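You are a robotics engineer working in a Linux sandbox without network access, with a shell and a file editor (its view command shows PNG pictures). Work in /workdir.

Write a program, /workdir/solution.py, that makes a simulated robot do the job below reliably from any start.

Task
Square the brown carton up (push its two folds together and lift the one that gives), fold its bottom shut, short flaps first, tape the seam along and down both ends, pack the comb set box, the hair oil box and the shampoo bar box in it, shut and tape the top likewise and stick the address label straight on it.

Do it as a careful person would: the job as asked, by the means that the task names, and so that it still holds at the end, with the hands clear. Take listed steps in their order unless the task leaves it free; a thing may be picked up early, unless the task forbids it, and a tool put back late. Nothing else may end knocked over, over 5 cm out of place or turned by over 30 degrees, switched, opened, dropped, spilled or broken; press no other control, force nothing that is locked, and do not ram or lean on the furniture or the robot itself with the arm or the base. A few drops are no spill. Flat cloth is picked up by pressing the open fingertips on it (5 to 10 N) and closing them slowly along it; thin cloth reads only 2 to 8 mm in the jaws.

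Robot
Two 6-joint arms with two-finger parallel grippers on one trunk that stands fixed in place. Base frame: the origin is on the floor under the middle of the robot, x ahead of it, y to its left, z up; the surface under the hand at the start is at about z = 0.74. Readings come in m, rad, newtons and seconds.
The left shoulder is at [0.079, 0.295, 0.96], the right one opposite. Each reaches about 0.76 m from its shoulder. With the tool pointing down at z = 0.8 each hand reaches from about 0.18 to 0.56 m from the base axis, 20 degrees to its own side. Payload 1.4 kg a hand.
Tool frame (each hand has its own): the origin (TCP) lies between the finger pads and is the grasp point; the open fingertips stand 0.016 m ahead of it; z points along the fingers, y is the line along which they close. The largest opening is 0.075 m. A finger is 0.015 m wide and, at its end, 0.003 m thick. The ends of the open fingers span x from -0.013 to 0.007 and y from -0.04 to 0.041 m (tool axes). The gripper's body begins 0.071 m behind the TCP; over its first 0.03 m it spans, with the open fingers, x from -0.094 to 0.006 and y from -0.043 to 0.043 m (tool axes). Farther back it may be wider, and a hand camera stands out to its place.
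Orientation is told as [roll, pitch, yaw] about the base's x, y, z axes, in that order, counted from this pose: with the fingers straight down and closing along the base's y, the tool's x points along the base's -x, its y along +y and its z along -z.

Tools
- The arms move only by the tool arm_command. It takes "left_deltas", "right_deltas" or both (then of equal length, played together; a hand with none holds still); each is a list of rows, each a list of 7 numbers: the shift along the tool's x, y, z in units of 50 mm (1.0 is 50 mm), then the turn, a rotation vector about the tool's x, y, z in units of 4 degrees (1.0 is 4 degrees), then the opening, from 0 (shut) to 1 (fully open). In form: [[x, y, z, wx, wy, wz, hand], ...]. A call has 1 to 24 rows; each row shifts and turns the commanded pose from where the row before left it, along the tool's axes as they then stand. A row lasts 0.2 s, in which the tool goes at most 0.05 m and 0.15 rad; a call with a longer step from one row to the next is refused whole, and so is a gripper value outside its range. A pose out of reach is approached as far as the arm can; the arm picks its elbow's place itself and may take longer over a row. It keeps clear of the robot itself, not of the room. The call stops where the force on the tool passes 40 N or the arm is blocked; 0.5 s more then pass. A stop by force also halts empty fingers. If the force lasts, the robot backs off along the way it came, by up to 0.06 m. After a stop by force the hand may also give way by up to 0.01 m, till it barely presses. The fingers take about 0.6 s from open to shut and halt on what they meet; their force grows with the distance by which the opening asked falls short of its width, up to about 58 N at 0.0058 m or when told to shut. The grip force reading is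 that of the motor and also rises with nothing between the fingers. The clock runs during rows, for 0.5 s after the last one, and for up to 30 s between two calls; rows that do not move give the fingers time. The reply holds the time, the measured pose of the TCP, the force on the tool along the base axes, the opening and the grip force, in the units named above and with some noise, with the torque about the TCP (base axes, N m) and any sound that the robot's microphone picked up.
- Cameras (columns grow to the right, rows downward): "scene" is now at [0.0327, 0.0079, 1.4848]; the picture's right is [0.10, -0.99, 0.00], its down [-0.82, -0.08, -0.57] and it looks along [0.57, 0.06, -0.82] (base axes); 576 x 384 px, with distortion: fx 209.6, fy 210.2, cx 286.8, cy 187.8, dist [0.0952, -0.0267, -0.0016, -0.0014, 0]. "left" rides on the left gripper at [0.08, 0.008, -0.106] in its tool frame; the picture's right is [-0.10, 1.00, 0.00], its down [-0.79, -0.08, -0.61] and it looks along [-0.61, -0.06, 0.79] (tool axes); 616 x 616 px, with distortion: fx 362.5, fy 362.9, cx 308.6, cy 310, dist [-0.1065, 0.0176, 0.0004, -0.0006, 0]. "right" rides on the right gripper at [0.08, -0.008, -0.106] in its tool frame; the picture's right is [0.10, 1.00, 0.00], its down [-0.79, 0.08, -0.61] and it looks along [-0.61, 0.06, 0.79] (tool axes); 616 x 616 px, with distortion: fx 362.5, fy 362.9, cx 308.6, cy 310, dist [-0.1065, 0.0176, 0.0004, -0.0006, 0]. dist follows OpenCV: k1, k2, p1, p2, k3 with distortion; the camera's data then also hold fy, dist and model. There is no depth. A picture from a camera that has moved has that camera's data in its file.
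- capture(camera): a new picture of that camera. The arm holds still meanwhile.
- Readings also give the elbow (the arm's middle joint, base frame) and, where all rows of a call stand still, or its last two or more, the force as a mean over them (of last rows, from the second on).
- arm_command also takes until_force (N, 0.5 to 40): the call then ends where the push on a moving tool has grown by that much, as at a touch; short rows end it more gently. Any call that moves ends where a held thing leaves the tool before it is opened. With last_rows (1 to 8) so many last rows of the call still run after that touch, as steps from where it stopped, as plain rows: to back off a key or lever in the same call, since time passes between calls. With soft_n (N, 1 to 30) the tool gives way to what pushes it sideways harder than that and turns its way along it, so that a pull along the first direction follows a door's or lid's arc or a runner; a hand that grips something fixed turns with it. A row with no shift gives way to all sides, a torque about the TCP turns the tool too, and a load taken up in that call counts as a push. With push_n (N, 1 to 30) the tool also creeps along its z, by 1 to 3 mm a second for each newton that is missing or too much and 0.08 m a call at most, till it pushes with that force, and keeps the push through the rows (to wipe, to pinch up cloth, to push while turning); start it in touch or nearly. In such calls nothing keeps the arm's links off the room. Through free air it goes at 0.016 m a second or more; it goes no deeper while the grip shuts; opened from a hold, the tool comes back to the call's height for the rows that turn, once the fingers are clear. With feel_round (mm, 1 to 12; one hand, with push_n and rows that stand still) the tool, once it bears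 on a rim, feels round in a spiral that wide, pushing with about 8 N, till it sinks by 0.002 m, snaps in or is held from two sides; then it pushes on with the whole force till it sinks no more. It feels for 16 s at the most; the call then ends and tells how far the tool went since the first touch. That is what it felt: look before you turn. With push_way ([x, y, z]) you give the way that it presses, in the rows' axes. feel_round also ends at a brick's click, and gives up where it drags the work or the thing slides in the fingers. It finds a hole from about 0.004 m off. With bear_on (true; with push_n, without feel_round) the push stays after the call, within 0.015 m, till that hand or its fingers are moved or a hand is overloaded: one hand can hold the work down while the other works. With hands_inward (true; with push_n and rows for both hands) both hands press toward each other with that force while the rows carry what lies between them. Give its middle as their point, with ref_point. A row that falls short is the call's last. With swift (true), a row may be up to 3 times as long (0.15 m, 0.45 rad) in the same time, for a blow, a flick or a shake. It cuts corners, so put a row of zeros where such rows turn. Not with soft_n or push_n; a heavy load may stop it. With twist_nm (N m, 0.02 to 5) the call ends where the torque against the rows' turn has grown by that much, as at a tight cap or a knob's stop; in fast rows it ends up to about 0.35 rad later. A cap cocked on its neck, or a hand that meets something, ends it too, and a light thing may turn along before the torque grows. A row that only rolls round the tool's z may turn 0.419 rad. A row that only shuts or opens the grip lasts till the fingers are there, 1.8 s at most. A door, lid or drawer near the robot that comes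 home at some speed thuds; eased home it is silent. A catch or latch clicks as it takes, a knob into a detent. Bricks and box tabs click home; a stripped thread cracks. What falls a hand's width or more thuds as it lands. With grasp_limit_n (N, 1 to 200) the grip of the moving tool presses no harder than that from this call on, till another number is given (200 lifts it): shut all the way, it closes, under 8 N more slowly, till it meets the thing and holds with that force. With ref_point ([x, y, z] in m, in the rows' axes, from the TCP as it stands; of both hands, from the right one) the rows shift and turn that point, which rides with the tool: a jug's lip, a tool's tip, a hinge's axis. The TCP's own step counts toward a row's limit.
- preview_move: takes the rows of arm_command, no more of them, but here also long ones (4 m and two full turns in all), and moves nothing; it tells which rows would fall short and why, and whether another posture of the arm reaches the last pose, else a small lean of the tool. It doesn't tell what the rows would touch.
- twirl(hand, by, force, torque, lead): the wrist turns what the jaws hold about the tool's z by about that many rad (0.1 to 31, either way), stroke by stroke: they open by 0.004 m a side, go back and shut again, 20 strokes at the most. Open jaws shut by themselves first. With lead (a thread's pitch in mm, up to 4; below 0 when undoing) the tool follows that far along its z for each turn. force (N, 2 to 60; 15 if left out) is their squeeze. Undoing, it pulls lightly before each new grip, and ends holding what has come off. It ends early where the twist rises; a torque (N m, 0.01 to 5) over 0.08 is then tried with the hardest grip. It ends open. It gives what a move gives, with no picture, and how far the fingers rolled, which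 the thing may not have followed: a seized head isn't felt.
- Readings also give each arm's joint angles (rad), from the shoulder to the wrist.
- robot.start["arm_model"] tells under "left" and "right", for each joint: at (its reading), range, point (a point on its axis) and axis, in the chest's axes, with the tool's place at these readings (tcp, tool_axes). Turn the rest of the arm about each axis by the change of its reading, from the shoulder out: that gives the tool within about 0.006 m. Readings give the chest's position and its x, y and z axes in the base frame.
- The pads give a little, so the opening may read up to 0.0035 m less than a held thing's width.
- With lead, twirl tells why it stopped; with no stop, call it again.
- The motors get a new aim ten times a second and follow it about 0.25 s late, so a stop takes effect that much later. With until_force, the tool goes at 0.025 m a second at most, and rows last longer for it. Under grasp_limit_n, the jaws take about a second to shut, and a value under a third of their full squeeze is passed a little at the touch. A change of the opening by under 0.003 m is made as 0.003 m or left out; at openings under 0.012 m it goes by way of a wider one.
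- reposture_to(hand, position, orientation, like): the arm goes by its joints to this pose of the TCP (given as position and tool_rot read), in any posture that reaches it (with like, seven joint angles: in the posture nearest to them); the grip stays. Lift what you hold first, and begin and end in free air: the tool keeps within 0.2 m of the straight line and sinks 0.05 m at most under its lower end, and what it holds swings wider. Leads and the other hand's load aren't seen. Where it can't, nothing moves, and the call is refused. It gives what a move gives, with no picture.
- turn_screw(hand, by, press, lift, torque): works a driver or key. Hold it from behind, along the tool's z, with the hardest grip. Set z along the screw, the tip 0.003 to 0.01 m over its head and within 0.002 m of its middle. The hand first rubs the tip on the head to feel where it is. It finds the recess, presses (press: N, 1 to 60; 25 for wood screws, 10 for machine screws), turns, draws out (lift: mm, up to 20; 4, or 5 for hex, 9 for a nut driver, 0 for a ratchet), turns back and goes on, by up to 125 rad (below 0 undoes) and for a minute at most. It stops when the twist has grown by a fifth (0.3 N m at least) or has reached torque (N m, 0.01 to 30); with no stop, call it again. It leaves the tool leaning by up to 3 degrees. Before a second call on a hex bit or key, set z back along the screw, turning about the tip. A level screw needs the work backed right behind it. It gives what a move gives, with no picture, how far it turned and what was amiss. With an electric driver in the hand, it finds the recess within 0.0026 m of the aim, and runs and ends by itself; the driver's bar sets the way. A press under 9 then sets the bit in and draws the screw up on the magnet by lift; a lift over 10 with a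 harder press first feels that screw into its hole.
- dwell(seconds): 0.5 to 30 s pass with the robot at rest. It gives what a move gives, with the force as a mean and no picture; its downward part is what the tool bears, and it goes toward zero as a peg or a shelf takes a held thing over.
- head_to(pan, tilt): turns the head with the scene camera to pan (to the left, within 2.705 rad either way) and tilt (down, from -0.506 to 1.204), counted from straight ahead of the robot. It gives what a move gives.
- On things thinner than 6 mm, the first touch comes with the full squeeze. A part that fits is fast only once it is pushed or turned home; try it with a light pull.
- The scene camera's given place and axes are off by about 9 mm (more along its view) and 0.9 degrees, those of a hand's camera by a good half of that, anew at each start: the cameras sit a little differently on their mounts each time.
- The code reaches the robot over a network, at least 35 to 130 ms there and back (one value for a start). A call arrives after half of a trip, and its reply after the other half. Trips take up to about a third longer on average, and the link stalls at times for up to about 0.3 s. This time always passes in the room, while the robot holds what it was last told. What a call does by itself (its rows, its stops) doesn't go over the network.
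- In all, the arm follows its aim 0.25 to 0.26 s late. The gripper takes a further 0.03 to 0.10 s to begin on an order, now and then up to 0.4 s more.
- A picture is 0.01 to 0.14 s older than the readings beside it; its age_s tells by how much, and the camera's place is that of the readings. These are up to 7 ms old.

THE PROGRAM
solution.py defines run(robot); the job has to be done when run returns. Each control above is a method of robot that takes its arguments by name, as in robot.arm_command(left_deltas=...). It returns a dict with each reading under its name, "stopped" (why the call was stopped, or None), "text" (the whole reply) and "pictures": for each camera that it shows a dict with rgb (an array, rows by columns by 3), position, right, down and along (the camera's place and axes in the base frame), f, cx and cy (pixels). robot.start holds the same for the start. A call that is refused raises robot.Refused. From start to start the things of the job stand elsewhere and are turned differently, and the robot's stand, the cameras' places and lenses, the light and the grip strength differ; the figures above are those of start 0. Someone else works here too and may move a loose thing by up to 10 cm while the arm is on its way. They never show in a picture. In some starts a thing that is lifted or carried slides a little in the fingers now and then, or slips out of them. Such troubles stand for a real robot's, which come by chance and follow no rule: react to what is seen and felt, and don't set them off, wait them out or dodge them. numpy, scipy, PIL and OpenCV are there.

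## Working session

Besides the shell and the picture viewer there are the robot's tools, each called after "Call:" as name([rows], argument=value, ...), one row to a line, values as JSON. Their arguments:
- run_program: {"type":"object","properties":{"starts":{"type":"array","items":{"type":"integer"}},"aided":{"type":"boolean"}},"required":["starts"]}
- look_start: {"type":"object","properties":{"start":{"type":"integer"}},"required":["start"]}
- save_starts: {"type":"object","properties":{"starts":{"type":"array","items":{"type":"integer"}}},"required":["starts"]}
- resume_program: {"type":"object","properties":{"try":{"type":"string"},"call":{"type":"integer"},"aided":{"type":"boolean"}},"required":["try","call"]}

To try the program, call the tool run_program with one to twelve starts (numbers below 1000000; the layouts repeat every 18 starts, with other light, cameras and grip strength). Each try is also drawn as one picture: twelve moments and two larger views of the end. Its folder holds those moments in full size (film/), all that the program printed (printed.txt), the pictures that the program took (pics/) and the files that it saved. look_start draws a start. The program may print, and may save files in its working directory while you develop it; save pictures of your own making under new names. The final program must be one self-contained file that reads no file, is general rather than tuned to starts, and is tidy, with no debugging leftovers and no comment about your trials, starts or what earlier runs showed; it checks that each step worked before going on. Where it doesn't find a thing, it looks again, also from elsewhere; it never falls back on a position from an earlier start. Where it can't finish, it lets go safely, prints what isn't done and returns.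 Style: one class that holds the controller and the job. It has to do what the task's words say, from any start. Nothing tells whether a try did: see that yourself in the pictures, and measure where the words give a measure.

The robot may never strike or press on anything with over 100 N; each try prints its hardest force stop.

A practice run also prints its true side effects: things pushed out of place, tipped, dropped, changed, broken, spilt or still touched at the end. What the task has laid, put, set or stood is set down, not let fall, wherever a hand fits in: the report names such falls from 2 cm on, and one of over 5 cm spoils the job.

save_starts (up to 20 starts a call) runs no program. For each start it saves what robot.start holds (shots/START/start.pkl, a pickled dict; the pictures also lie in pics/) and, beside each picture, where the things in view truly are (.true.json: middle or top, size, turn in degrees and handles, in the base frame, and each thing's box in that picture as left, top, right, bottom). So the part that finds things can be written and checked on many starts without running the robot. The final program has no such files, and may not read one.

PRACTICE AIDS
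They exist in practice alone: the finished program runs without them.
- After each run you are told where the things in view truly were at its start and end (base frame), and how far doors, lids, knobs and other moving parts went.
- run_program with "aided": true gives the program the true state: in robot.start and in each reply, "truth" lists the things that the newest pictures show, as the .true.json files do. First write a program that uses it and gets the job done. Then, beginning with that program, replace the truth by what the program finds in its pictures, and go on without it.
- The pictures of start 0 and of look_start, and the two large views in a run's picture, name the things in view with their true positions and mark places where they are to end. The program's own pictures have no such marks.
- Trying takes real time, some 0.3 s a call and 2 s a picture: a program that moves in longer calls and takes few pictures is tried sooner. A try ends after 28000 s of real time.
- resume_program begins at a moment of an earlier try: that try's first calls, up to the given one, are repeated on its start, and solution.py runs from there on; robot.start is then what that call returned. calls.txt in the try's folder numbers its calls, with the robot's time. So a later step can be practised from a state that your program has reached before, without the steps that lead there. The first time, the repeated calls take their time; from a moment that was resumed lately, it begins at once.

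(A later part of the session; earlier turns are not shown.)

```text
truly, at the start (base frame, m): brown carton middle [0.366, -0.064, 0.742], turned -100.0 degrees; comb set box middle [0.239, 0.234, 0.753], turned 81.0 degrees; brown carton inside top [0.322, -0.056, 0.828], turned -100.0 degrees; hair oil box middle [0.326, 0.175, 0.76], turned -91.0 degrees; shampoo bar box middle [0.409, 0.174, 0.756], turned -89.0 degrees; address label middle [0.511, 0.208, 0.815], turned -112.0 degrees; brown carton left bottom flap middle [0.283, -0.013, 0.749], turned to 0.0 degrees (shut 90.0, open 0.0); brown carton front bottom flap middle [0.274, -0.047, 0.742], turned to 0.0 degrees (shut 90.0, open 0.0); brown carton left wall middle [0.372, -0.029, 0.749], turned to 2.0 degrees (shut 90.0, open 0.0); brown carton back bottom flap middle [0.244, -0.215, 0.752], turned to 0.0 degrees (shut 90.0, open 0.0); brown carton back wall middle [0.337, -0.231, 0.752], turned to 178.0 degrees (shut 90.0, open 0.0); brown carton left top flap middle [0.461, -0.045, 0.749], turned to 0.0 degrees (shut 90.0, open 0.0); brown carton front top flap middle [0.458, -0.08, 0.742], turned to 0.0 degrees (shut 90.0, open 0.0); brown carton back top flap middle [0.429, -0.247, 0.752], turned to 0.0 degrees (shut 90.0, open 0.0); label feeder middle [0.535, 0.198, 0.777], turned -112.0 degrees
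truly, at the end (base frame, m): brown carton middle [0.493, -0.001, 0.792], turned -44.0 degrees; address label middle [0.458, -0.041, 0.845], turned -135.0 degrees; brown carton back top flap middle [0.407, -0.099, 0.843], turned to 90.2 degrees (shut 90.0, open 0.0); brown carton back wall middle [0.377, -0.13, 0.792], turned to 92.3 degrees (shut 90.0, open 0.0); brown carton left top flap middle [0.379, -0.01, 0.836], turned to 94.4 degrees (shut 90.0, open 0.0); brown carton right top flap middle [0.49, -0.122, 0.839], turned to 90.0 degrees (shut 90.0, open 0.0); brown carton left wall middle [0.347, 0.019, 0.792], turned to 87.7 degrees (shut 90.0, open 0.0); red tape gun middle [0.375, -0.432, 0.769], turned 6.0 degrees; brown carton front top flap middle [0.463, -0.032, 0.843], turned to 90.3 degrees (shut 90.0, open 0.0); brown carton back bottom flap middle [0.407, -0.099, 0.742], turned to 90.0 degrees (shut 90.0, open 0.0); brown carton right wall middle [0.522, -0.151, 0.792], turned to 87.7 degrees (shut 90.0, open 0.0); label feeder middle [0.535, 0.198, 0.777], turned -113.0 degrees
truly, parts that move: brown carton left bottom flap turns from 90 (shut) to 0 (open) degrees: 0 at the start, 0 to 161.5 on the way, 89.7 at the end; brown carton front bottom flap turns from 90 (shut) to 0 (open) degrees: 0 at the start, 0 to 90.7 on the way, 90 at the end; brown carton left wall turns from 90 (shut) to 0 (open) degrees: 2 at the start, 2 to 134.5 on the way, 87.7 at the end; brown carton back bottom flap turns from 90 (shut) to 0 (open) degrees: 0 at the start, -9 to 90.4 on the way, 90 at the end; brown carton back wall turns from 90 (shut) to 0 (open) degrees: 178 at the start, 45.5 to 178 on the way, 92.3 at the end; brown carton left top flap turns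 from 90 (shut) to 0 (open) degrees: 0 at the start, -1.5 to 156.4 on the way, 94.4 at the end; brown carton front top flap turns from 90 (shut) to 0 (open) degrees: 0 at the start, -5.3 to 90.3 on the way, 90.3 at the end; brown carton back top flap turns from 90 (shut) to 0 (open) degrees: 0 at the start, -0.4 to 90.3 on the way, 90.2 at the end
The carton is packed, taped and labelled.

start 48: the program ran to its end; ended at 880 s after 603 calls; force stops 0; side effects: none; picture: runs/080_start48/film.png
truly, at the start (base frame, m): brown carton middle [0.49, -0.001, 0.742], turned -99.0 degrees; comb set box middle [0.343, 0.225, 0.753], turned 102.0 degrees; brown carton inside top [0.446, 0.007, 0.828], turned -99.0 degrees; hair oil box middle [0.425, 0.255, 0.76], turned -90.0 degrees; shampoo bar box middle [0.504, 0.261, 0.756], turned -101.0 degrees; address label middle [0.607, 0.243, 0.815], turned -79.0 degrees; brown carton front bottom flap middle [0.398, 0.014, 0.742], turned to 0.0 degrees (shut 90.0, open 0.0); brown carton left bottom flap middle [0.407, 0.048, 0.749], turned to 0.0 degrees (shut 90.0, open 0.0); brown carton back bottom flap middle [0.371, -0.153, 0.752], turned to 0.0 degrees (shut 90.0, open 0.0); brown carton left wall middle [0.496, 0.034, 0.749], turned to 2.0 degrees (shut 90.0, open 0.0); brown carton back wall middle [0.463, -0.168, 0.752], turned to 178.0 degrees (shut 90.0, open 0.0); label feeder middle [0.633, 0.248, 0.777], turned -79.0 degrees; brown carton left top flap middle [0.585, 0.02, 0.749], turned to 0.0 degrees (shut 90.0, open 0.0); brown carton front top flap middle [0.583, -0.016, 0.742], turned to 0.0 degrees (shut 90.0, open 0.0); brown carton back top flap middle [0.556, -0.183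, 0.752], turned to 0.0 degrees (shut 90.0, open 0.0); red tape gun middle [0.462, -0.373, 0.769], turned 9.0 degrees
truly, at the end (base frame, m): brown carton middle [0.362, -0.132, 0.876], turned -44.0 degrees; comb set box middle [0.343, 0.225, 0.753], turned 102.0 degrees; brown carton inside top [0.422, -0.07, 0.921], turned -44.0 degrees; hair oil box middle [0.425, 0.255, 0.76], turned -90.0 degrees; shampoo bar box middle [0.504, 0.261, 0.756], turned -101.0 degrees; address label middle [0.607, 0.243, 0.815], turned -79.0 degrees; brown carton front bottom flap middle [0.392, -0.101, 0.927], turned to 90.4 degrees (shut 90.0, open 0.0); brown carton left wall middle [0.337, 0.013, 0.876], turned to 87.8 degrees (shut 90.0, open 0.0); brown carton left bottom flap middle [0.367, -0.018, 0.918], turned to 97.4 degrees (shut 90.0, open 0.0); brown carton right bottom flap middle [0.483, -0.126, 0.918], turned to 96.8 degrees (shut 90.0, open 0.0); brown carton front top flap middle [0.362, -0.132, 0.783], turned to -0.1 degrees (shut 90.0, open 0.0); brown carton back bottom flap middle [0.457, -0.043, 0.927], turned to 89.9 degrees (shut 90.0, open 0.0); brown carton right wall middle [0.512, -0.157, 0.876], turned to 87.8 degrees (shut 90.0, open 0.0); brown carton left top flap middle [0.338, 0.013, 0.787], turned to 0.2 degrees (shut 90.0, open 0.0); brown carton back wall middle [0.487, -0.012, 0.876], turned to 92.2 degrees (shut 90.0, open 0.0); brown carton right top flap middle [0.512, -0.157, 0.787], turned to 0.4 degrees (shut 90.0, open 0.0)
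truly, parts that move: brown carton front bottom flap turns from 90 (shut) to 0 (open) degrees: 0 at the start, 0 to 90.6 on the way, 90.4 at the end; brown carton left bottom flap turns from 90 (shut) to 0 (open) degrees: 0 at the start, -0.3 to 160.9 on the way, 97.4 at the end; brown carton back bottom flap turns from 90 (shut) to 0 (open) degrees: 0 at the start, -11.3 to 89.9 on the way, 89.9 at the end; brown carton left wall turns from 90 (shut) to 0 (open) degrees: 2 at the start, 2 to 133.8 on the way, 87.8 at the end; brown carton back wall turns from 90 (shut) to 0 (open) degrees: 178 at the start, 46.2 to 178 on the way, 92.2 at the end; brown carton left top flap turns from 90 (shut) to 0 (open) degrees: 0 at the start, 0 to 0.2 on the way, 0.2 at the end; brown carton front top flap turns from 90 (shut) to 0 (open) degrees: 0 at the start, -7.1 to 2.4 on the way, -0.1 at the end; brown carton back top flap turns from 90 (shut) to 0 (open) degrees: 0 at the start, 0 to 2.3 on the way, 1.6 at the end
Trouble in trying to tape the seam: the arms were stopped (stopped in row 1 (right hand): the held thing left the tool).
Trouble in trying to tape the seam: the gun is not to be found.
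Trouble in trying to tape the seam: the gun is not to be found.
Trouble in trying to tape the seam: the gun is not to be found.
Giving up: could not tape the seam.
Not done: tape its bottom; turn it over; pack the comb set box; pack the hair oil box; pack the shampoo bar box; fold its top shut; tape its top; put the gun back; stick the label on straight.

start 50: the program ran to its end; ended at 1434 s after 942 calls; force stops 0; side effects: none; picture: runs/080_start50/film.png
truly, at the start (base frame, m): brown carton middle [0.488, -0.066, 0.742], turned -111.0 degrees; comb set box middle [0.34, 0.193, 0.753], turned -78.0 degrees; brown carton inside top [0.446, -0.05, 0.828], turned -111.0 degrees; hair oil box middle [0.445, 0.191, 0.76], turned -89.0 degrees; shampoo bar box middle [0.515, 0.264, 0.756], turned -86.0 degrees; address label middle [0.613, 0.204, 0.815], turned -83.0 degrees; brown carton front bottom flap middle [0.4, -0.032, 0.742], turned to 0.0 degrees (shut 90.0, open 0.0); brown carton back bottom flap middle [0.34, -0.191, 0.752], turned to 0.0 degrees (shut 90.0, open 0.0); brown carton left bottom flap middle [0.417, -0.001, 0.749], turned to 0.0 degrees (shut 90.0, open 0.0); brown carton left wall middle [0.501, -0.033, 0.749], turned to 2.0 degrees (shut 90.0, open 0.0); brown carton back wall middle [0.427, -0.225, 0.752], turned to 178.0 degrees (shut 90.0, open 0.0); label feeder middle [0.639, 0.207, 0.777], turned -83.0 degrees; brown carton front top flap middle [0.576, -0.099, 0.742], turned to 0.0 degrees (shut 90.0, open 0.0); brown carton left top flap middle [0.585, -0.065, 0.749], turned to 0.0 degrees (shut 90.0, open 0.0); brown carton back top flap middle [0.515, -0.258, 0.752], turned to 0.0 degrees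 (shut 90.0, open 0.0)
truly, at the end (base frame, m): brown carton middle [0.5, -0.028, 0.792], turned -46.0 degrees; address label middle [0.461, -0.067, 0.845], turned -137.0 degrees; brown carton back top flap middle [0.41, -0.123, 0.843], turned to 90.2 degrees (shut 90.0, open 0.0); brown carton back wall middle [0.379, -0.153, 0.792], turned to 92.3 degrees (shut 90.0, open 0.0); brown carton left top flap middle [0.386, -0.032, 0.833], turned to 97.8 degrees (shut 90.0, open 0.0); brown carton right top flap middle [0.493, -0.148, 0.839], turned to 89.9 degrees (shut 90.0, open 0.0); brown carton front top flap middle [0.469, -0.058, 0.843], turned to 90.1 degrees (shut 90.0, open 0.0); brown carton left wall middle [0.356, -0.002, 0.792], turned to 87.7 degrees (shut 90.0, open 0.0); brown carton back bottom flap middle [0.41, -0.123, 0.742], turned to 90.0 degrees (shut 90.0, open 0.0); brown carton right wall middle [0.524, -0.179, 0.792], turned to 87.7 degrees (shut 90.0, open 0.0); red tape gun middle [0.452, -0.462, 0.769], turned 9.0 degrees
truly, parts that move: brown carton front bottom flap turns from 90 (shut) to 0 (open) degrees: 0 at the start, -1.1 to 90.7 on the way, 90 at the end; brown carton back bottom flap turns from 90 (shut) to 0 (open) degrees: 0 at the start, -11.9 to 90.3 on the way, 90 at the end; brown carton left bottom flap turns from 90 (shut) to 0 (open) degrees: 0 at the start, 0 to 163.7 on the way, 89.7 at the end; brown carton left wall turns from 90 (shut) to 0 (open) degrees: 2 at the start, 2 to 133.1 on the way, 87.7 at the end; brown carton back wall turns from 90 (shut) to 0 (open) degrees: 178 at the start, 46.9 to 178 on the way, 92.3 at the end; brown carton front top flap turns from 90 (shut) to 0 (open) degrees: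 0 at the start, -9.1 to 90.1 on the way, 90.1 at the end; brown carton left top flap turns from 90 (shut) to 0 (open) degrees: 0 at the start, -3.7 to 161.7 on the way, 97.8 at the end; brown carton back top flap turns from 90 (shut) to 0 (open) degrees: 0 at the start, -0.8 to 90.3 on the way, 90.2 at the end
The carton is packed, taped and labelled.

start 51: the program ran to its end; ended at 1325 s after 881 calls; force stops 0; side effects: gift oil was dropped, not set down; hair oil box was let fall 9 cm into its place; picture: runs/080_start51/film.png
truly, at the start (base frame, m): brown carton middle [0.347, 0.016, 0.742], turned -80.0 degrees; comb set box middle [0.25, 0.243, 0.753], turned -84.0 degrees; brown carton inside top [0.303, 0.008, 0.828], turned -80.0 degrees; hair oil box middle [0.327, 0.26, 0.76], turned -97.0 degrees; shampoo bar box middle [0.41, 0.23, 0.756], turned -99.0 degrees; address label middle [0.51, 0.25, 0.815], turned -90.0 degrees; brown carton front bottom flap middle [0.254, 0.0, 0.742], turned to 0.0 degrees (shut 90.0, open 0.0); brown carton left bottom flap middle [0.252, 0.035, 0.749], turned to 0.0 degrees (shut 90.0, open 0.0); brown carton left wall middle [0.341, 0.051, 0.749], turned to 2.0 degrees (shut 90.0, open 0.0); brown carton back bottom flap middle [0.283, -0.167, 0.752], turned to 0.0 degrees (shut 90.0, open 0.0); brown carton back wall middle [0.376, -0.151, 0.752], turned to 178.0 degrees (shut 90.0, open 0.0); brown carton left top flap middle [0.429, 0.066, 0.749], turned to 0.0 degrees (shut 90.0, open 0.0); brown carton front top flap middle [0.439, 0.032, 0.742], turned to 0.0 degrees (shut 90.0, open 0.0); brown carton back top flap middle [0.468, -0.135, 0.752], turned to 0.0 degrees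 (shut 90.0, open 0.0); label feeder middle [0.536, 0.25, 0.777], turned -90.0 degrees; red tape gun middle [0.382, -0.348, 0.769], turned -3.0 degrees
truly, at the end (base frame, m): brown carton middle [0.516, -0.039, 0.792], turned -87.0 degrees; comb set box middle [0.486, -0.078, 0.761], turned -91.0 degrees; hair oil box middle [0.344, 0.242, 0.761], turned -93.0 degrees; shampoo bar box middle [0.411, 0.23, 0.756], turned -98.0 degrees; address label middle [0.508, 0.253, 0.815], turned -92.0 degrees; brown carton right top flap middle [0.436, -0.168, 0.882], turned to 0.6 degrees (shut 90.0, open 0.0); brown carton back top flap middle [0.344, -0.054, 0.886], turned to 1.2 degrees (shut 90.0, open 0.0); brown carton left top flap middle [0.423, 0.075, 0.882], turned to 0.0 degrees (shut 90.0, open 0.0); brown carton right wall middle [0.436, -0.168, 0.792], turned to 87.7 degrees (shut 90.0, open 0.0); brown carton back wall middle [0.343, -0.054, 0.792], turned to 92.3 degrees (shut 90.0, open 0.0); brown carton left wall middle [0.423, 0.075, 0.792], turned to 87.7 degrees (shut 90.0, open 0.0); brown carton right bottom flap middle [0.432, -0.125, 0.746], turned to 90.3 degrees (shut 90.0, open 0.0); brown carton back bottom flap middle [0.386, -0.052, 0.742], turned to 90.3 degrees (shut 90.0, open 0.0); brown carton front top flap middle [0.515, -0.039, 0.886], turned to 0.9 degrees (shut 90.0, open 0.0); label feeder middle [0.534, 0.252, 0.777], turned -92.0 degrees; brown carton left bottom flap middle [0.427, 0.032, 0.746], turned to 90.6 degrees (shut 90.0, open 0.0)
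truly, parts that move: brown carton front bottom flap turns from 90 (shut) to 0 (open) degrees: 0 at the start, 0 to 90.6 on the way, 90.3 at the end; brown carton left bottom flap turns from 90 (shut) to 0 (open) degrees: 0 at the start, 0 to 160.8 on the way, 90.6 at the end; brown carton left wall turns from 90 (shut) to 0 (open) degrees: 2 at the start, 2 to 134.6 on the way, 87.7 at the end; brown carton back bottom flap turns from 90 (shut) to 0 (open) degrees: 0 at the start, -10.9 to 90.4 on the way, 90.3 at the end; brown carton back wall turns from 90 (shut) to 0 (open) degrees: 178 at the start, 45.4 to 178 on the way, 92.3 at the end; brown carton left top flap turns from 90 (shut) to 0 (open) degrees: 0 at the start, 0 to 0 on the way, 0 at the end; brown carton front top flap turns from 90 (shut) to 0 (open) degrees: 0 at the start, -1.6 to 2 on the way, 0.9 at the end; brown carton back top flap turns from 90 (shut) to 0 (open) degrees: 0 at the start, -0.8 to 2.7 on the way, 1.2 at the end
Trouble in trying to tape the seam: the arms were stopped (stopped in row 12 (right hand): the held thing left the tool).
Trouble in trying to pack the hair oil box: the arms were stopped (stopped in row 6 (left hand): the held thing left the tool).
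Trouble in trying to pack the shampoo bar box: there is no room for it.
Trouble in trying to pack the shampoo bar box: there is no room for it.
Trouble in trying to pack the shampoo bar box: there is no room for it.
Trouble in trying to pack the shampoo bar box: there is no room for it.
Trouble in trying to pack the shampoo bar box: there is no room for it.
Giving up: could not pack the shampoo bar box.
Not done: pack the shampoo bar box; fold its top shut; tape its top; put the gun back; stick the label on straight.
Trouble in trying to put the gun back: there is no room for it.
Trouble in trying to put the gun back: there is no room for it.
Trouble in trying to put the gun back: there is no room for it.
Trouble in trying to put the gun back: there is no room for it.
Trouble in trying to put the gun back: there is no room for it.

start 52: the program ran to its end; ended at 1564 s after 995 calls; force stops 0; side effects: none; picture: runs/080_start52/film.png
truly, at the start (base frame, m): brown carton middle [0.432, -0.041, 0.742], turned -82.0 degrees; comb set box middle [0.303, 0.173, 0.753], turned -93.0 degrees; brown carton inside top [0.388, -0.047, 0.828], turned -82.0 degrees; hair oil box middle [0.414, 0.127, 0.76], turned -5.0 degrees; shampoo bar box middle [0.444, 0.215, 0.756], turned 123.0 degrees; address label middle [0.563, 0.178, 0.815], turned -93.0 degrees; brown carton front bottom flap middle [0.339, -0.054, 0.742], turned to 0.0 degrees (shut 90.0, open 0.0); brown carton left bottom flap middle [0.339, -0.018, 0.749], turned to 0.0 degrees (shut 90.0, open 0.0); brown carton back bottom flap middle [0.362, -0.222, 0.752], turned to 0.0 degrees (shut 90.0, open 0.0); brown carton left wall middle [0.428, -0.006, 0.749], turned to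 2.0 degrees (shut 90.0, open 0.0); brown carton back wall middle [0.455, -0.21, 0.752], turned to 178.0 degrees (shut 90.0, open 0.0); label feeder middle [0.589, 0.177, 0.777], turned -93.0 degrees; brown carton left top flap middle [0.517, 0.005, 0.749], turned to 0.0 degrees (shut 90.0, open 0.0); brown carton front top flap middle [0.525, -0.029, 0.742], turned to 0.0 degrees (shut 90.0, open 0.0); brown carton back top flap middle [0.548, -0.197, 0.752], turned to 0.0 degrees (shut 90.0, open 0.0); red tape gun middle [0.447, -0.447, 0.769], turned -11.0 degrees
truly, at the end (base frame, m): brown carton middle [0.492, -0.005, 0.792], turned -43.0 degrees; address label middle [0.462, -0.048, 0.845], turned -133.0 degrees; brown carton back top flap middle [0.408, -0.106, 0.843], turned to 90.2 degrees (shut 90.0, open 0.0); brown carton back wall middle [0.379, -0.137, 0.792], turned to 92.3 degrees (shut 90.0, open 0.0); brown carton left top flap middle [0.379, -0.017, 0.834], turned to 96.6 degrees (shut 90.0, open 0.0); brown carton right top flap middle [0.492, -0.126, 0.839], turned to 90.0 degrees (shut 90.0, open 0.0); brown carton left wall middle [0.346, 0.011, 0.792], turned to 87.7 degrees (shut 90.0, open 0.0); brown carton front top flap middle [0.463, -0.037, 0.843], turned to 90.3 degrees (shut 90.0, open 0.0); brown carton back bottom flap middle [0.408, -0.106, 0.742], turned to 90.0 degrees (shut 90.0, open 0.0); brown carton right wall middle [0.525, -0.154, 0.792], turned to 87.7 degrees (shut 90.0, open 0.0); red tape gun middle [0.441, -0.447, 0.769], turned -12.0 degrees
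truly, parts that move: brown carton front bottom flap turns from 90 (shut) to 0 (open) degrees: 0 at the start, -0.2 to 90.6 on the way, 90 at the end; brown carton left bottom flap turns from 90 (shut) to 0 (open) degrees: 0 at the start, -0.8 to 160.3 on the way, 89.7 at the end; brown carton back bottom flap turns from 90 (shut) to 0 (open) degrees: 0 at the start, -12.6 to 90.2 on the way, 90 at the end; brown carton left wall turns from 90 (shut) to 0 (open) degrees: 2 at the start, 2 to 134.7 on the way, 87.7 at the end; brown carton back wall turns from 90 (shut) to 0 (open) degrees: 178 at the start, 45.3 to 178 on the way, 92.3 at the end; brown carton left top flap turns from 90 (shut) to 0 (open) degrees: 0 at the start, -1.8 to 159.6 on the way, 96.6 at the end; brown carton front top flap turns from 90 (shut) to 0 (open) degrees: 0 at the start, -8.2 to 90.3 on the way, 90.3 at the end; brown carton back top flap turns from 90 (shut) to 0 (open) degrees: 0 at the start, -0.7 to 90.3 on the way, 90.2 at the end
The carton is packed, taped and labelled.

start 54: the program ran to its end; ended at 1609 s after 1061 calls; force stops 0; side effects: none; picture: runs/080_start54/film.png
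truly, at the start (base frame, m): brown carton middle [0.486, -0.035, 0.742], turned -89.0 degrees; comb set box middle [0.358, 0.193, 0.753], turned -91.0 degrees; brown carton inside top [0.441, -0.036, 0.828], turned -89.0 degrees; hair oil box middle [0.429, 0.188, 0.76], turned -95.0 degrees; shampoo bar box middle [0.516, 0.18, 0.756], turned -90.0 degrees; address label middle [0.606, 0.202, 0.815], turned -81.0 degrees; brown carton front bottom flap middle [0.392, -0.037, 0.742], turned to 0.0 degrees (shut 90.0, open 0.0); brown carton left bottom flap middle [0.395, -0.002, 0.749], turned to 0.0 degrees (shut 90.0, open 0.0); brown carton back bottom flap middle [0.396, -0.207, 0.752], turned to 0.0 degrees (shut 90.0, open 0.0); brown carton left wall middle [0.485, 0.0, 0.749], turned to 2.0 degrees (shut 90.0, open 0.0); label feeder middle [0.632, 0.206, 0.777], turned -81.0 degrees; brown carton back wall middle [0.489, -0.205, 0.752], turned to 178.0 degrees (shut 90.0, open 0.0); brown carton left top flap middle [0.575, 0.002, 0.749], turned to 0.0 degrees (shut 90.0, open 0.0); brown carton front top flap middle [0.58, -0.033, 0.742], turned to 0.0 degrees (shut 90.0, open 0.0); brown carton back top flap middle [0.583, -0.203, 0.752], turned to 0.0 degrees (shut 90.0, open 0.0)
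truly, at the end (base frame, m): brown carton middle [0.489, -0.006, 0.792], turned -43.0 degrees; address label middle [0.452, -0.052, 0.845], turned -134.0 degrees; brown carton back top flap middle [0.406, -0.107, 0.843], turned to 90.2 degrees (shut 90.0, open 0.0); brown carton back wall middle [0.377, -0.139, 0.792], turned to 92.2 degrees (shut 90.0, open 0.0); brown carton left top flap middle [0.376, -0.018, 0.833], turned to 97.7 degrees (shut 90.0, open 0.0); brown carton right top flap middle [0.49, -0.127, 0.839], turned to 89.9 degrees (shut 90.0, open 0.0); brown carton left wall middle [0.343, 0.01, 0.792], turned to 87.8 degrees (shut 90.0, open 0.0); brown carton front top flap middle [0.46, -0.038, 0.843], turned to 90.0 degrees (shut 90.0, open 0.0); brown carton back bottom flap middle [0.406, -0.107, 0.742], turned to 90.0 degrees (shut 90.0, open 0.0); brown carton right wall middle [0.523, -0.155, 0.792], turned to 87.8 degrees (shut 90.0, open 0.0); red tape gun middle [0.481, -0.405, 0.769], turned 2.0 degrees
truly, parts that move: brown carton front bottom flap turns from 90 (shut) to 0 (open) degrees: 0 at the start, 0 to 90.7 on the way, 90 at the end; brown carton left bottom flap turns from 90 (shut) to 0 (open) degrees: 0 at the start, -1 to 162.7 on the way, 89.7 at the end; brown carton back bottom flap turns from 90 (shut) to 0 (open) degrees: 0 at the start, -9.6 to 90.2 on the way, 90 at the end; brown carton left wall turns from 90 (shut) to 0 (open) degrees: 2 at the start, 2 to 133.8 on the way, 87.8 at the end; brown carton back wall turns from 90 (shut) to 0 (open) degrees: 178 at the start, 46.2 to 178 on the way, 92.2 at the end; brown carton left top flap turns from 90 (shut) to 0 (open) degrees: 0 at the start, -0.4 to 161.2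 on the way, 97.7 at the end; brown carton front top flap turns from 90 (shut) to 0 (open) degrees: 0 at the start, -7.4 to 90 on the way, 90 at the end; brown carton back top flap turns from 90 (shut) to 0 (open) degrees: 0 at the start, -0.2 to 90.3 on the way, 90.2 at the end
Trouble in trying to tape the seam: the arms were stopped (right hand out of reach, approached as far as the arm can: row 4 (row 4: the arm would meet the other arm).
The carton is packed, taped and labelled.

start 55: the program ran to its end; ended at 1613 s after 1076 calls; force stops 0; side effects: none; picture: runs/080_start55/film.png
truly, at the start (base frame, m): brown carton middle [0.38, 0.006, 0.742], turned -87.0 degrees; comb set box middle [0.314, 0.233, 0.753], turned -89.0 degrees; brown carton inside top [0.335, 0.004, 0.828], turned -87.0 degrees; hair oil box middle [0.383, 0.217, 0.76], turned -86.0 degrees; shampoo bar box middle [0.467, 0.212, 0.756], turned -99.0 degrees; address label middle [0.554, 0.223, 0.815], turned -94.0 degrees; brown carton back bottom flap middle [0.295, -0.168, 0.752], turned to 0.0 degrees (shut 90.0, open 0.0); brown carton front bottom flap middle [0.286, 0.001, 0.742], turned to 0.0 degrees (shut 90.0, open 0.0); brown carton left bottom flap middle [0.288, 0.037, 0.749], turned to 0.0 degrees (shut 90.0, open 0.0); brown carton back wall middle [0.389, -0.164, 0.752], turned to 178.0 degrees (shut 90.0, open 0.0); brown carton left wall middle [0.378, 0.041, 0.749], turned to 2.0 degrees (shut 90.0, open 0.0); brown carton back top flap middle [0.482, -0.159, 0.752], turned to 0.0 degrees (shut 90.0, open 0.0); brown carton front top flap middle [0.474, 0.011, 0.742], turned to 0.0 degrees (shut 90.0, open 0.0); brown carton left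 top flap middle [0.468, 0.046, 0.749], turned to 0.0 degrees (shut 90.0, open 0.0); label feeder middle [0.58, 0.222, 0.777], turned -94.0 degrees; red tape gun middle [0.443, -0.355, 0.769], turned 2.0 degrees
truly, at the end (base frame, m): brown carton middle [0.5, -0.053, 0.792], turned -48.0 degrees; address label middle [0.46, -0.09, 0.845], turned -139.0 degrees; brown carton back top flap middle [0.407, -0.145, 0.843], turned to 90.1 degrees (shut 90.0, open 0.0); brown carton back wall middle [0.374, -0.173, 0.792], turned to 92.3 degrees (shut 90.0, open 0.0); brown carton left top flap middle [0.386, -0.053, 0.834], turned to 97.5 degrees (shut 90.0, open 0.0); brown carton right top flap middle [0.488, -0.173, 0.839], turned to 89.9 degrees (shut 90.0, open 0.0); brown carton front top flap middle [0.467, -0.082, 0.843], turned to 90.0 degrees (shut 90.0, open 0.0); brown carton back bottom flap middle [0.407, -0.145, 0.742], turned to 90.0 degrees (shut 90.0, open 0.0); red tape gun middle [0.438, -0.355, 0.769], turned 2.0 degrees; brown carton left wall middle [0.356, -0.022, 0.792], turned to 87.7 degrees (shut 90.0, open 0.0); brown carton right wall middle [0.518, -0.205, 0.792], turned to 87.7 degrees (shut 90.0, open 0.0); brown carton front bottom flap middle [0.467, -0.082, 0.742], turned to 90.0 degrees (shut 90.0, open 0.0); label feeder middle [0.581, 0.222, 0.777], turned -95.0 degrees
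truly, parts that move: brown carton back bottom flap turns from 90 (shut) to 0 (open) degrees: 0 at the start, -10.9 to 90.1 on the way, 90 at the end; brown carton front bottom flap turns from 90 (shut) to 0 (open) degrees: 0 at the start, -1 to 90.7 on the way, 90 at the end; brown carton left bottom flap turns from 90 (shut) to 0 (open) degrees: 0 at the start, 0 to 162.6 on the way, 89.7 at the end; brown carton back wall turns from 90 (shut) to 0 (open) degrees: 178 at the start, 47.2 to 178 on the way, 92.3 at the end; brown carton left wall turns from 90 (shut) to 0 (open) degrees: 2 at the start, 2 to 132.8 on the way, 87.7 at the end; brown carton back top flap turns from 90 (shut) to 0 (open) degrees: 0 at the start, -1 to 90.3 on the way, 90.1 at the end; brown carton front top flap turns from 90 (shut) to 0 (open) degrees: 0 at the start, -4.7 to 90 on the way, 90 at the end; brown carton left top flap turns from 90 (shut) to 0 (open) degrees: 0 at the start, 0 to 161.2 on the way, 97.5 at the end
Trouble in trying to pack the hair oil box: there is no gap beside the hair oil box.
Trouble in trying to pack the shampoo bar box: the arms were stopped (stopped in row 4 (left hand): the held thing left the tool).
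The carton is packed, taped and labelled.

start 56: the program ran to its end; ended at 1477 s after 993 calls; force stops 0; side effects: none; picture: runs/080_start56/film.png
truly, at the start (base frame, m): brown carton middle [0.424, -0.039, 0.742], turned -78.0 degrees; comb set box middle [0.336, 0.202, 0.753], turned -88.0 degrees; brown carton inside top [0.38, -0.048, 0.828], turned -78.0 degrees; hair oil box middle [0.43, 0.223, 0.76], turned -88.0 degrees; shampoo bar box middle [0.511, 0.222, 0.756], turned -78.0 degrees; address label middle [0.595, 0.255, 0.815], turned -91.0 degrees; brown carton left bottom flap middle [0.328, -0.023, 0.749], turned to 0.0 degrees (shut 90.0, open 0.0); brown carton front bottom flap middle [0.332, -0.058, 0.742], turned to 0.0 degrees (shut 90.0, open 0.0); brown carton left wall middle [0.416, -0.005, 0.749], turned to 2.0 degrees (shut 90.0, open 0.0); brown carton back bottom flap middle [0.367, -0.225, 0.752], turned to 0.0 degrees (shut 90.0, open 0.0); brown carton back wall middle [0.459, -0.205, 0.752], turned to 178.0 degrees (shut 90.0, open 0.0); label feeder middle [0.621, 0.254, 0.777], turned -91.0 degrees; brown carton left top flap middle [0.504, 0.014, 0.749], turned to 0.0 degrees (shut 90.0, open 0.0); brown carton front top flap middle [0.515, -0.019, 0.742], turned to 0.0 degrees (shut 90.0, open 0.0); brown carton back top flap middle [0.551, -0.185, 0.752], turned to 0.0 degrees (shut 90.0, open 0.0); red tape gun middle [0.463, -0.389, 0.769], turned 5.0 degrees
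truly, at the end (base frame, m): brown carton middle [0.496, -0.048, 0.792], turned -47.0 degrees; address label middle [0.46, -0.087, 0.845], turned -137.0 degrees; brown carton back top flap middle [0.406, -0.143, 0.843], turned to 90.2 degrees (shut 90.0, open 0.0); brown carton back wall middle [0.375, -0.172, 0.792], turned to 92.3 degrees (shut 90.0, open 0.0); brown carton left top flap middle [0.383, -0.052, 0.834], turned to 96.3 degrees (shut 90.0, open 0.0); brown carton right top flap middle [0.489, -0.169, 0.839], turned to 90.0 degrees (shut 90.0, open 0.0); brown carton front top flap middle [0.465, -0.078, 0.843], turned to 90.3 degrees (shut 90.0, open 0.0); brown carton back bottom flap middle [0.406, -0.143, 0.742], turned to 90.0 degrees (shut 90.0, open 0.0); brown carton left wall middle [0.352, -0.022, 0.792], turned to 87.7 degrees (shut 90.0, open 0.0); brown carton right wall middle [0.519, -0.199, 0.792], turned to 87.7 degrees (shut 90.0, open 0.0); red tape gun middle [0.46, -0.394, 0.769], turned 5.0 degrees
truly, parts that move: brown carton left bottom flap turns from 90 (shut) to 0 (open) degrees: 0 at the start, -0.4 to 161 on the way, 89.7 at the end; brown carton front bottom flap turns from 90 (shut) to 0 (open) degrees: 0 at the start, 0 to 90.6 on the way, 90 at the end; brown carton left wall turns from 90 (shut) to 0 (open) degrees: 2 at the start, 2 to 133.9 on the way, 87.7 at the end; brown carton back bottom flap turns from 90 (shut) to 0 (open) degrees: 0 at the start, -10.5 to 90.4 on the way, 90 at the end; brown carton back wall turns from 90 (shut) to 0 (open) degrees: 178 at the start, 46.1 to 178 on the way, 92.3 at the end; brown carton left top flap turns from 90 (shut) to 0 (open) degrees: 0 at the start, 0 to 159.3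 on the way, 96.3 at the end; brown carton front top flap turns from 90 (shut) to 0 (open) degrees: 0 at the start, -3.8 to 90.3 on the way, 90.3 at the end; brown carton back top flap turns from 90 (shut) to 0 (open) degrees: 0 at the start, 0 to 90.3 on the way, 90.2 at the end
The carton is packed, taped and labelled.

start 57: the program ran to its end; ended at 1485 s after 978 calls; force stops 0; side effects: none; picture: runs/080_start57/film.png
truly, at the start (base frame, m): brown carton middle [0.501, -0.043, 0.742], turned -104.0 degrees; comb set box middle [0.345, 0.205, 0.753], turned -90.0 degrees; brown carton inside top [0.457, -0.032, 0.828], turned -104.0 degrees; hair oil box middle [0.412, 0.267, 0.76], turned -85.0 degrees; shampoo bar box middle [0.505, 0.205, 0.756], turned -90.0 degrees; address label middle [0.599, 0.205, 0.815], turned -90.0 degrees; brown carton front bottom flap middle [0.41, -0.02, 0.742], turned to 0.0 degrees (shut 90.0, open 0.0); brown carton back bottom flap middle [0.368, -0.185, 0.752], turned to 0.0 degrees (shut 90.0, open 0.0); brown carton left bottom flap middle [0.422, 0.013, 0.749], turned to 0.0 degrees (shut 90.0, open 0.0); brown carton right bottom flap middle [0.364, -0.22, 0.745], turned to -0.0 degrees (shut 90.0, open 0.0); label feeder middle [0.625, 0.205, 0.777], turned -90.0 degrees; brown carton back wall middle [0.459, -0.207, 0.752], turned to 178.0 degrees (shut 90.0, open 0.0); brown carton left wall middle [0.509, -0.008, 0.749], turned to 2.0 degrees (shut 90.0, open 0.0); brown carton front top flap middle [0.592, -0.065, 0.742], turned to 0.0 degrees (shut 90.0, open 0.0); brown carton left top flap middle [0.596, -0.03, 0.749], turned to 0.0 degrees (shut 90.0, open 0.0); brown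 carton back top flap middle [0.55, -0.23, 0.752], turned to 0.0 degrees (shut 90.0, open 0.0)
truly, at the end (base frame, m): brown carton middle [0.488, -0.012, 0.792], turned -42.0 degrees; address label middle [0.454, -0.056, 0.845], turned -133.0 degrees; brown carton back top flap middle [0.406, -0.114, 0.843], turned to 90.2 degrees (shut 90.0, open 0.0); brown carton back wall middle [0.378, -0.146, 0.792], turned to 92.3 degrees (shut 90.0, open 0.0); brown carton left top flap middle [0.375, -0.025, 0.833], turned to 97.6 degrees (shut 90.0, open 0.0); brown carton right top flap middle [0.491, -0.133, 0.839], turned to 90.0 degrees (shut 90.0, open 0.0); brown carton left wall middle [0.342, 0.002, 0.792], turned to 87.7 degrees (shut 90.0, open 0.0); brown carton front top flap middle [0.46, -0.045, 0.843], turned to 90.3 degrees (shut 90.0, open 0.0); brown carton back bottom flap middle [0.406, -0.114, 0.742], turned to 90.0 degrees (shut 90.0, open 0.0); brown carton right wall middle [0.524, -0.161, 0.792], turned to 87.7 degrees (shut 90.0, open 0.0); red tape gun middle [0.492, -0.446, 0.769], turned 10.0 degrees
truly, parts that move: brown carton front bottom flap turns from 90 (shut) to 0 (open) degrees: 0 at the start, 0 to 90.6 on the way, 90 at the end; brown carton back bottom flap turns from 90 (shut) to 0 (open) degrees: 0 at the start, -10.9 to 90.2 on the way, 90 at the end; brown carton left bottom flap turns from 90 (shut) to 0 (open) degrees: 0 at the start, -2 to 162.4 on the way, 89.7 at the end; brown carton right bottom flap turns from 90 (shut) to 0 (open) degrees: -0 at the start, -0 to 157.1 on the way, 89.7 at the end; brown carton back wall turns from 90 (shut) to 0 (open) degrees: 178 at the start, 45.5 to 178 on the way, 92.3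 at the end; brown carton left wall turns from 90 (shut) to 0 (open) degrees: 2 at the start, 2 to 134.5 on the way, 87.7 at the end; brown carton front top flap turns from 90 (shut) to 0 (open) degrees: 0 at the start, -6.4 to 90.3 on the way, 90.3 at the end; brown carton left top flap turns from 90 (shut) to 0 (open) degrees: 0 at the start, -0.7 to 161.2 on the way, 97.6 at the end
The carton is packed, taped and labelled.
```

```bash
cd /workdir && ls && wc -c src/*
```

```text
b.sh
build.sh
dev.py
exp
final.sh
l.sh
lib.py
log.txt
old
p.sh
pics
runs
shots
solution.py
src
start0
steps.py
tmp
v.sh
 11713 src/00_head.py
 13208 src/10_motion.py
  4177 src/15_travel.py
  7406 src/20_calib.py
 15287 src/25_things.py
  4209 src/30_survey.py
  7165 src/35_look.py
  6392 src/38_plan.py
 10493 src/40_square.py
  4418 src/45_flaps.py
  7558 src/50_tape.py
  7430 src/55_pack.py
  9981 src/60_job.py
    48 src/90_run.py
109485 total
```

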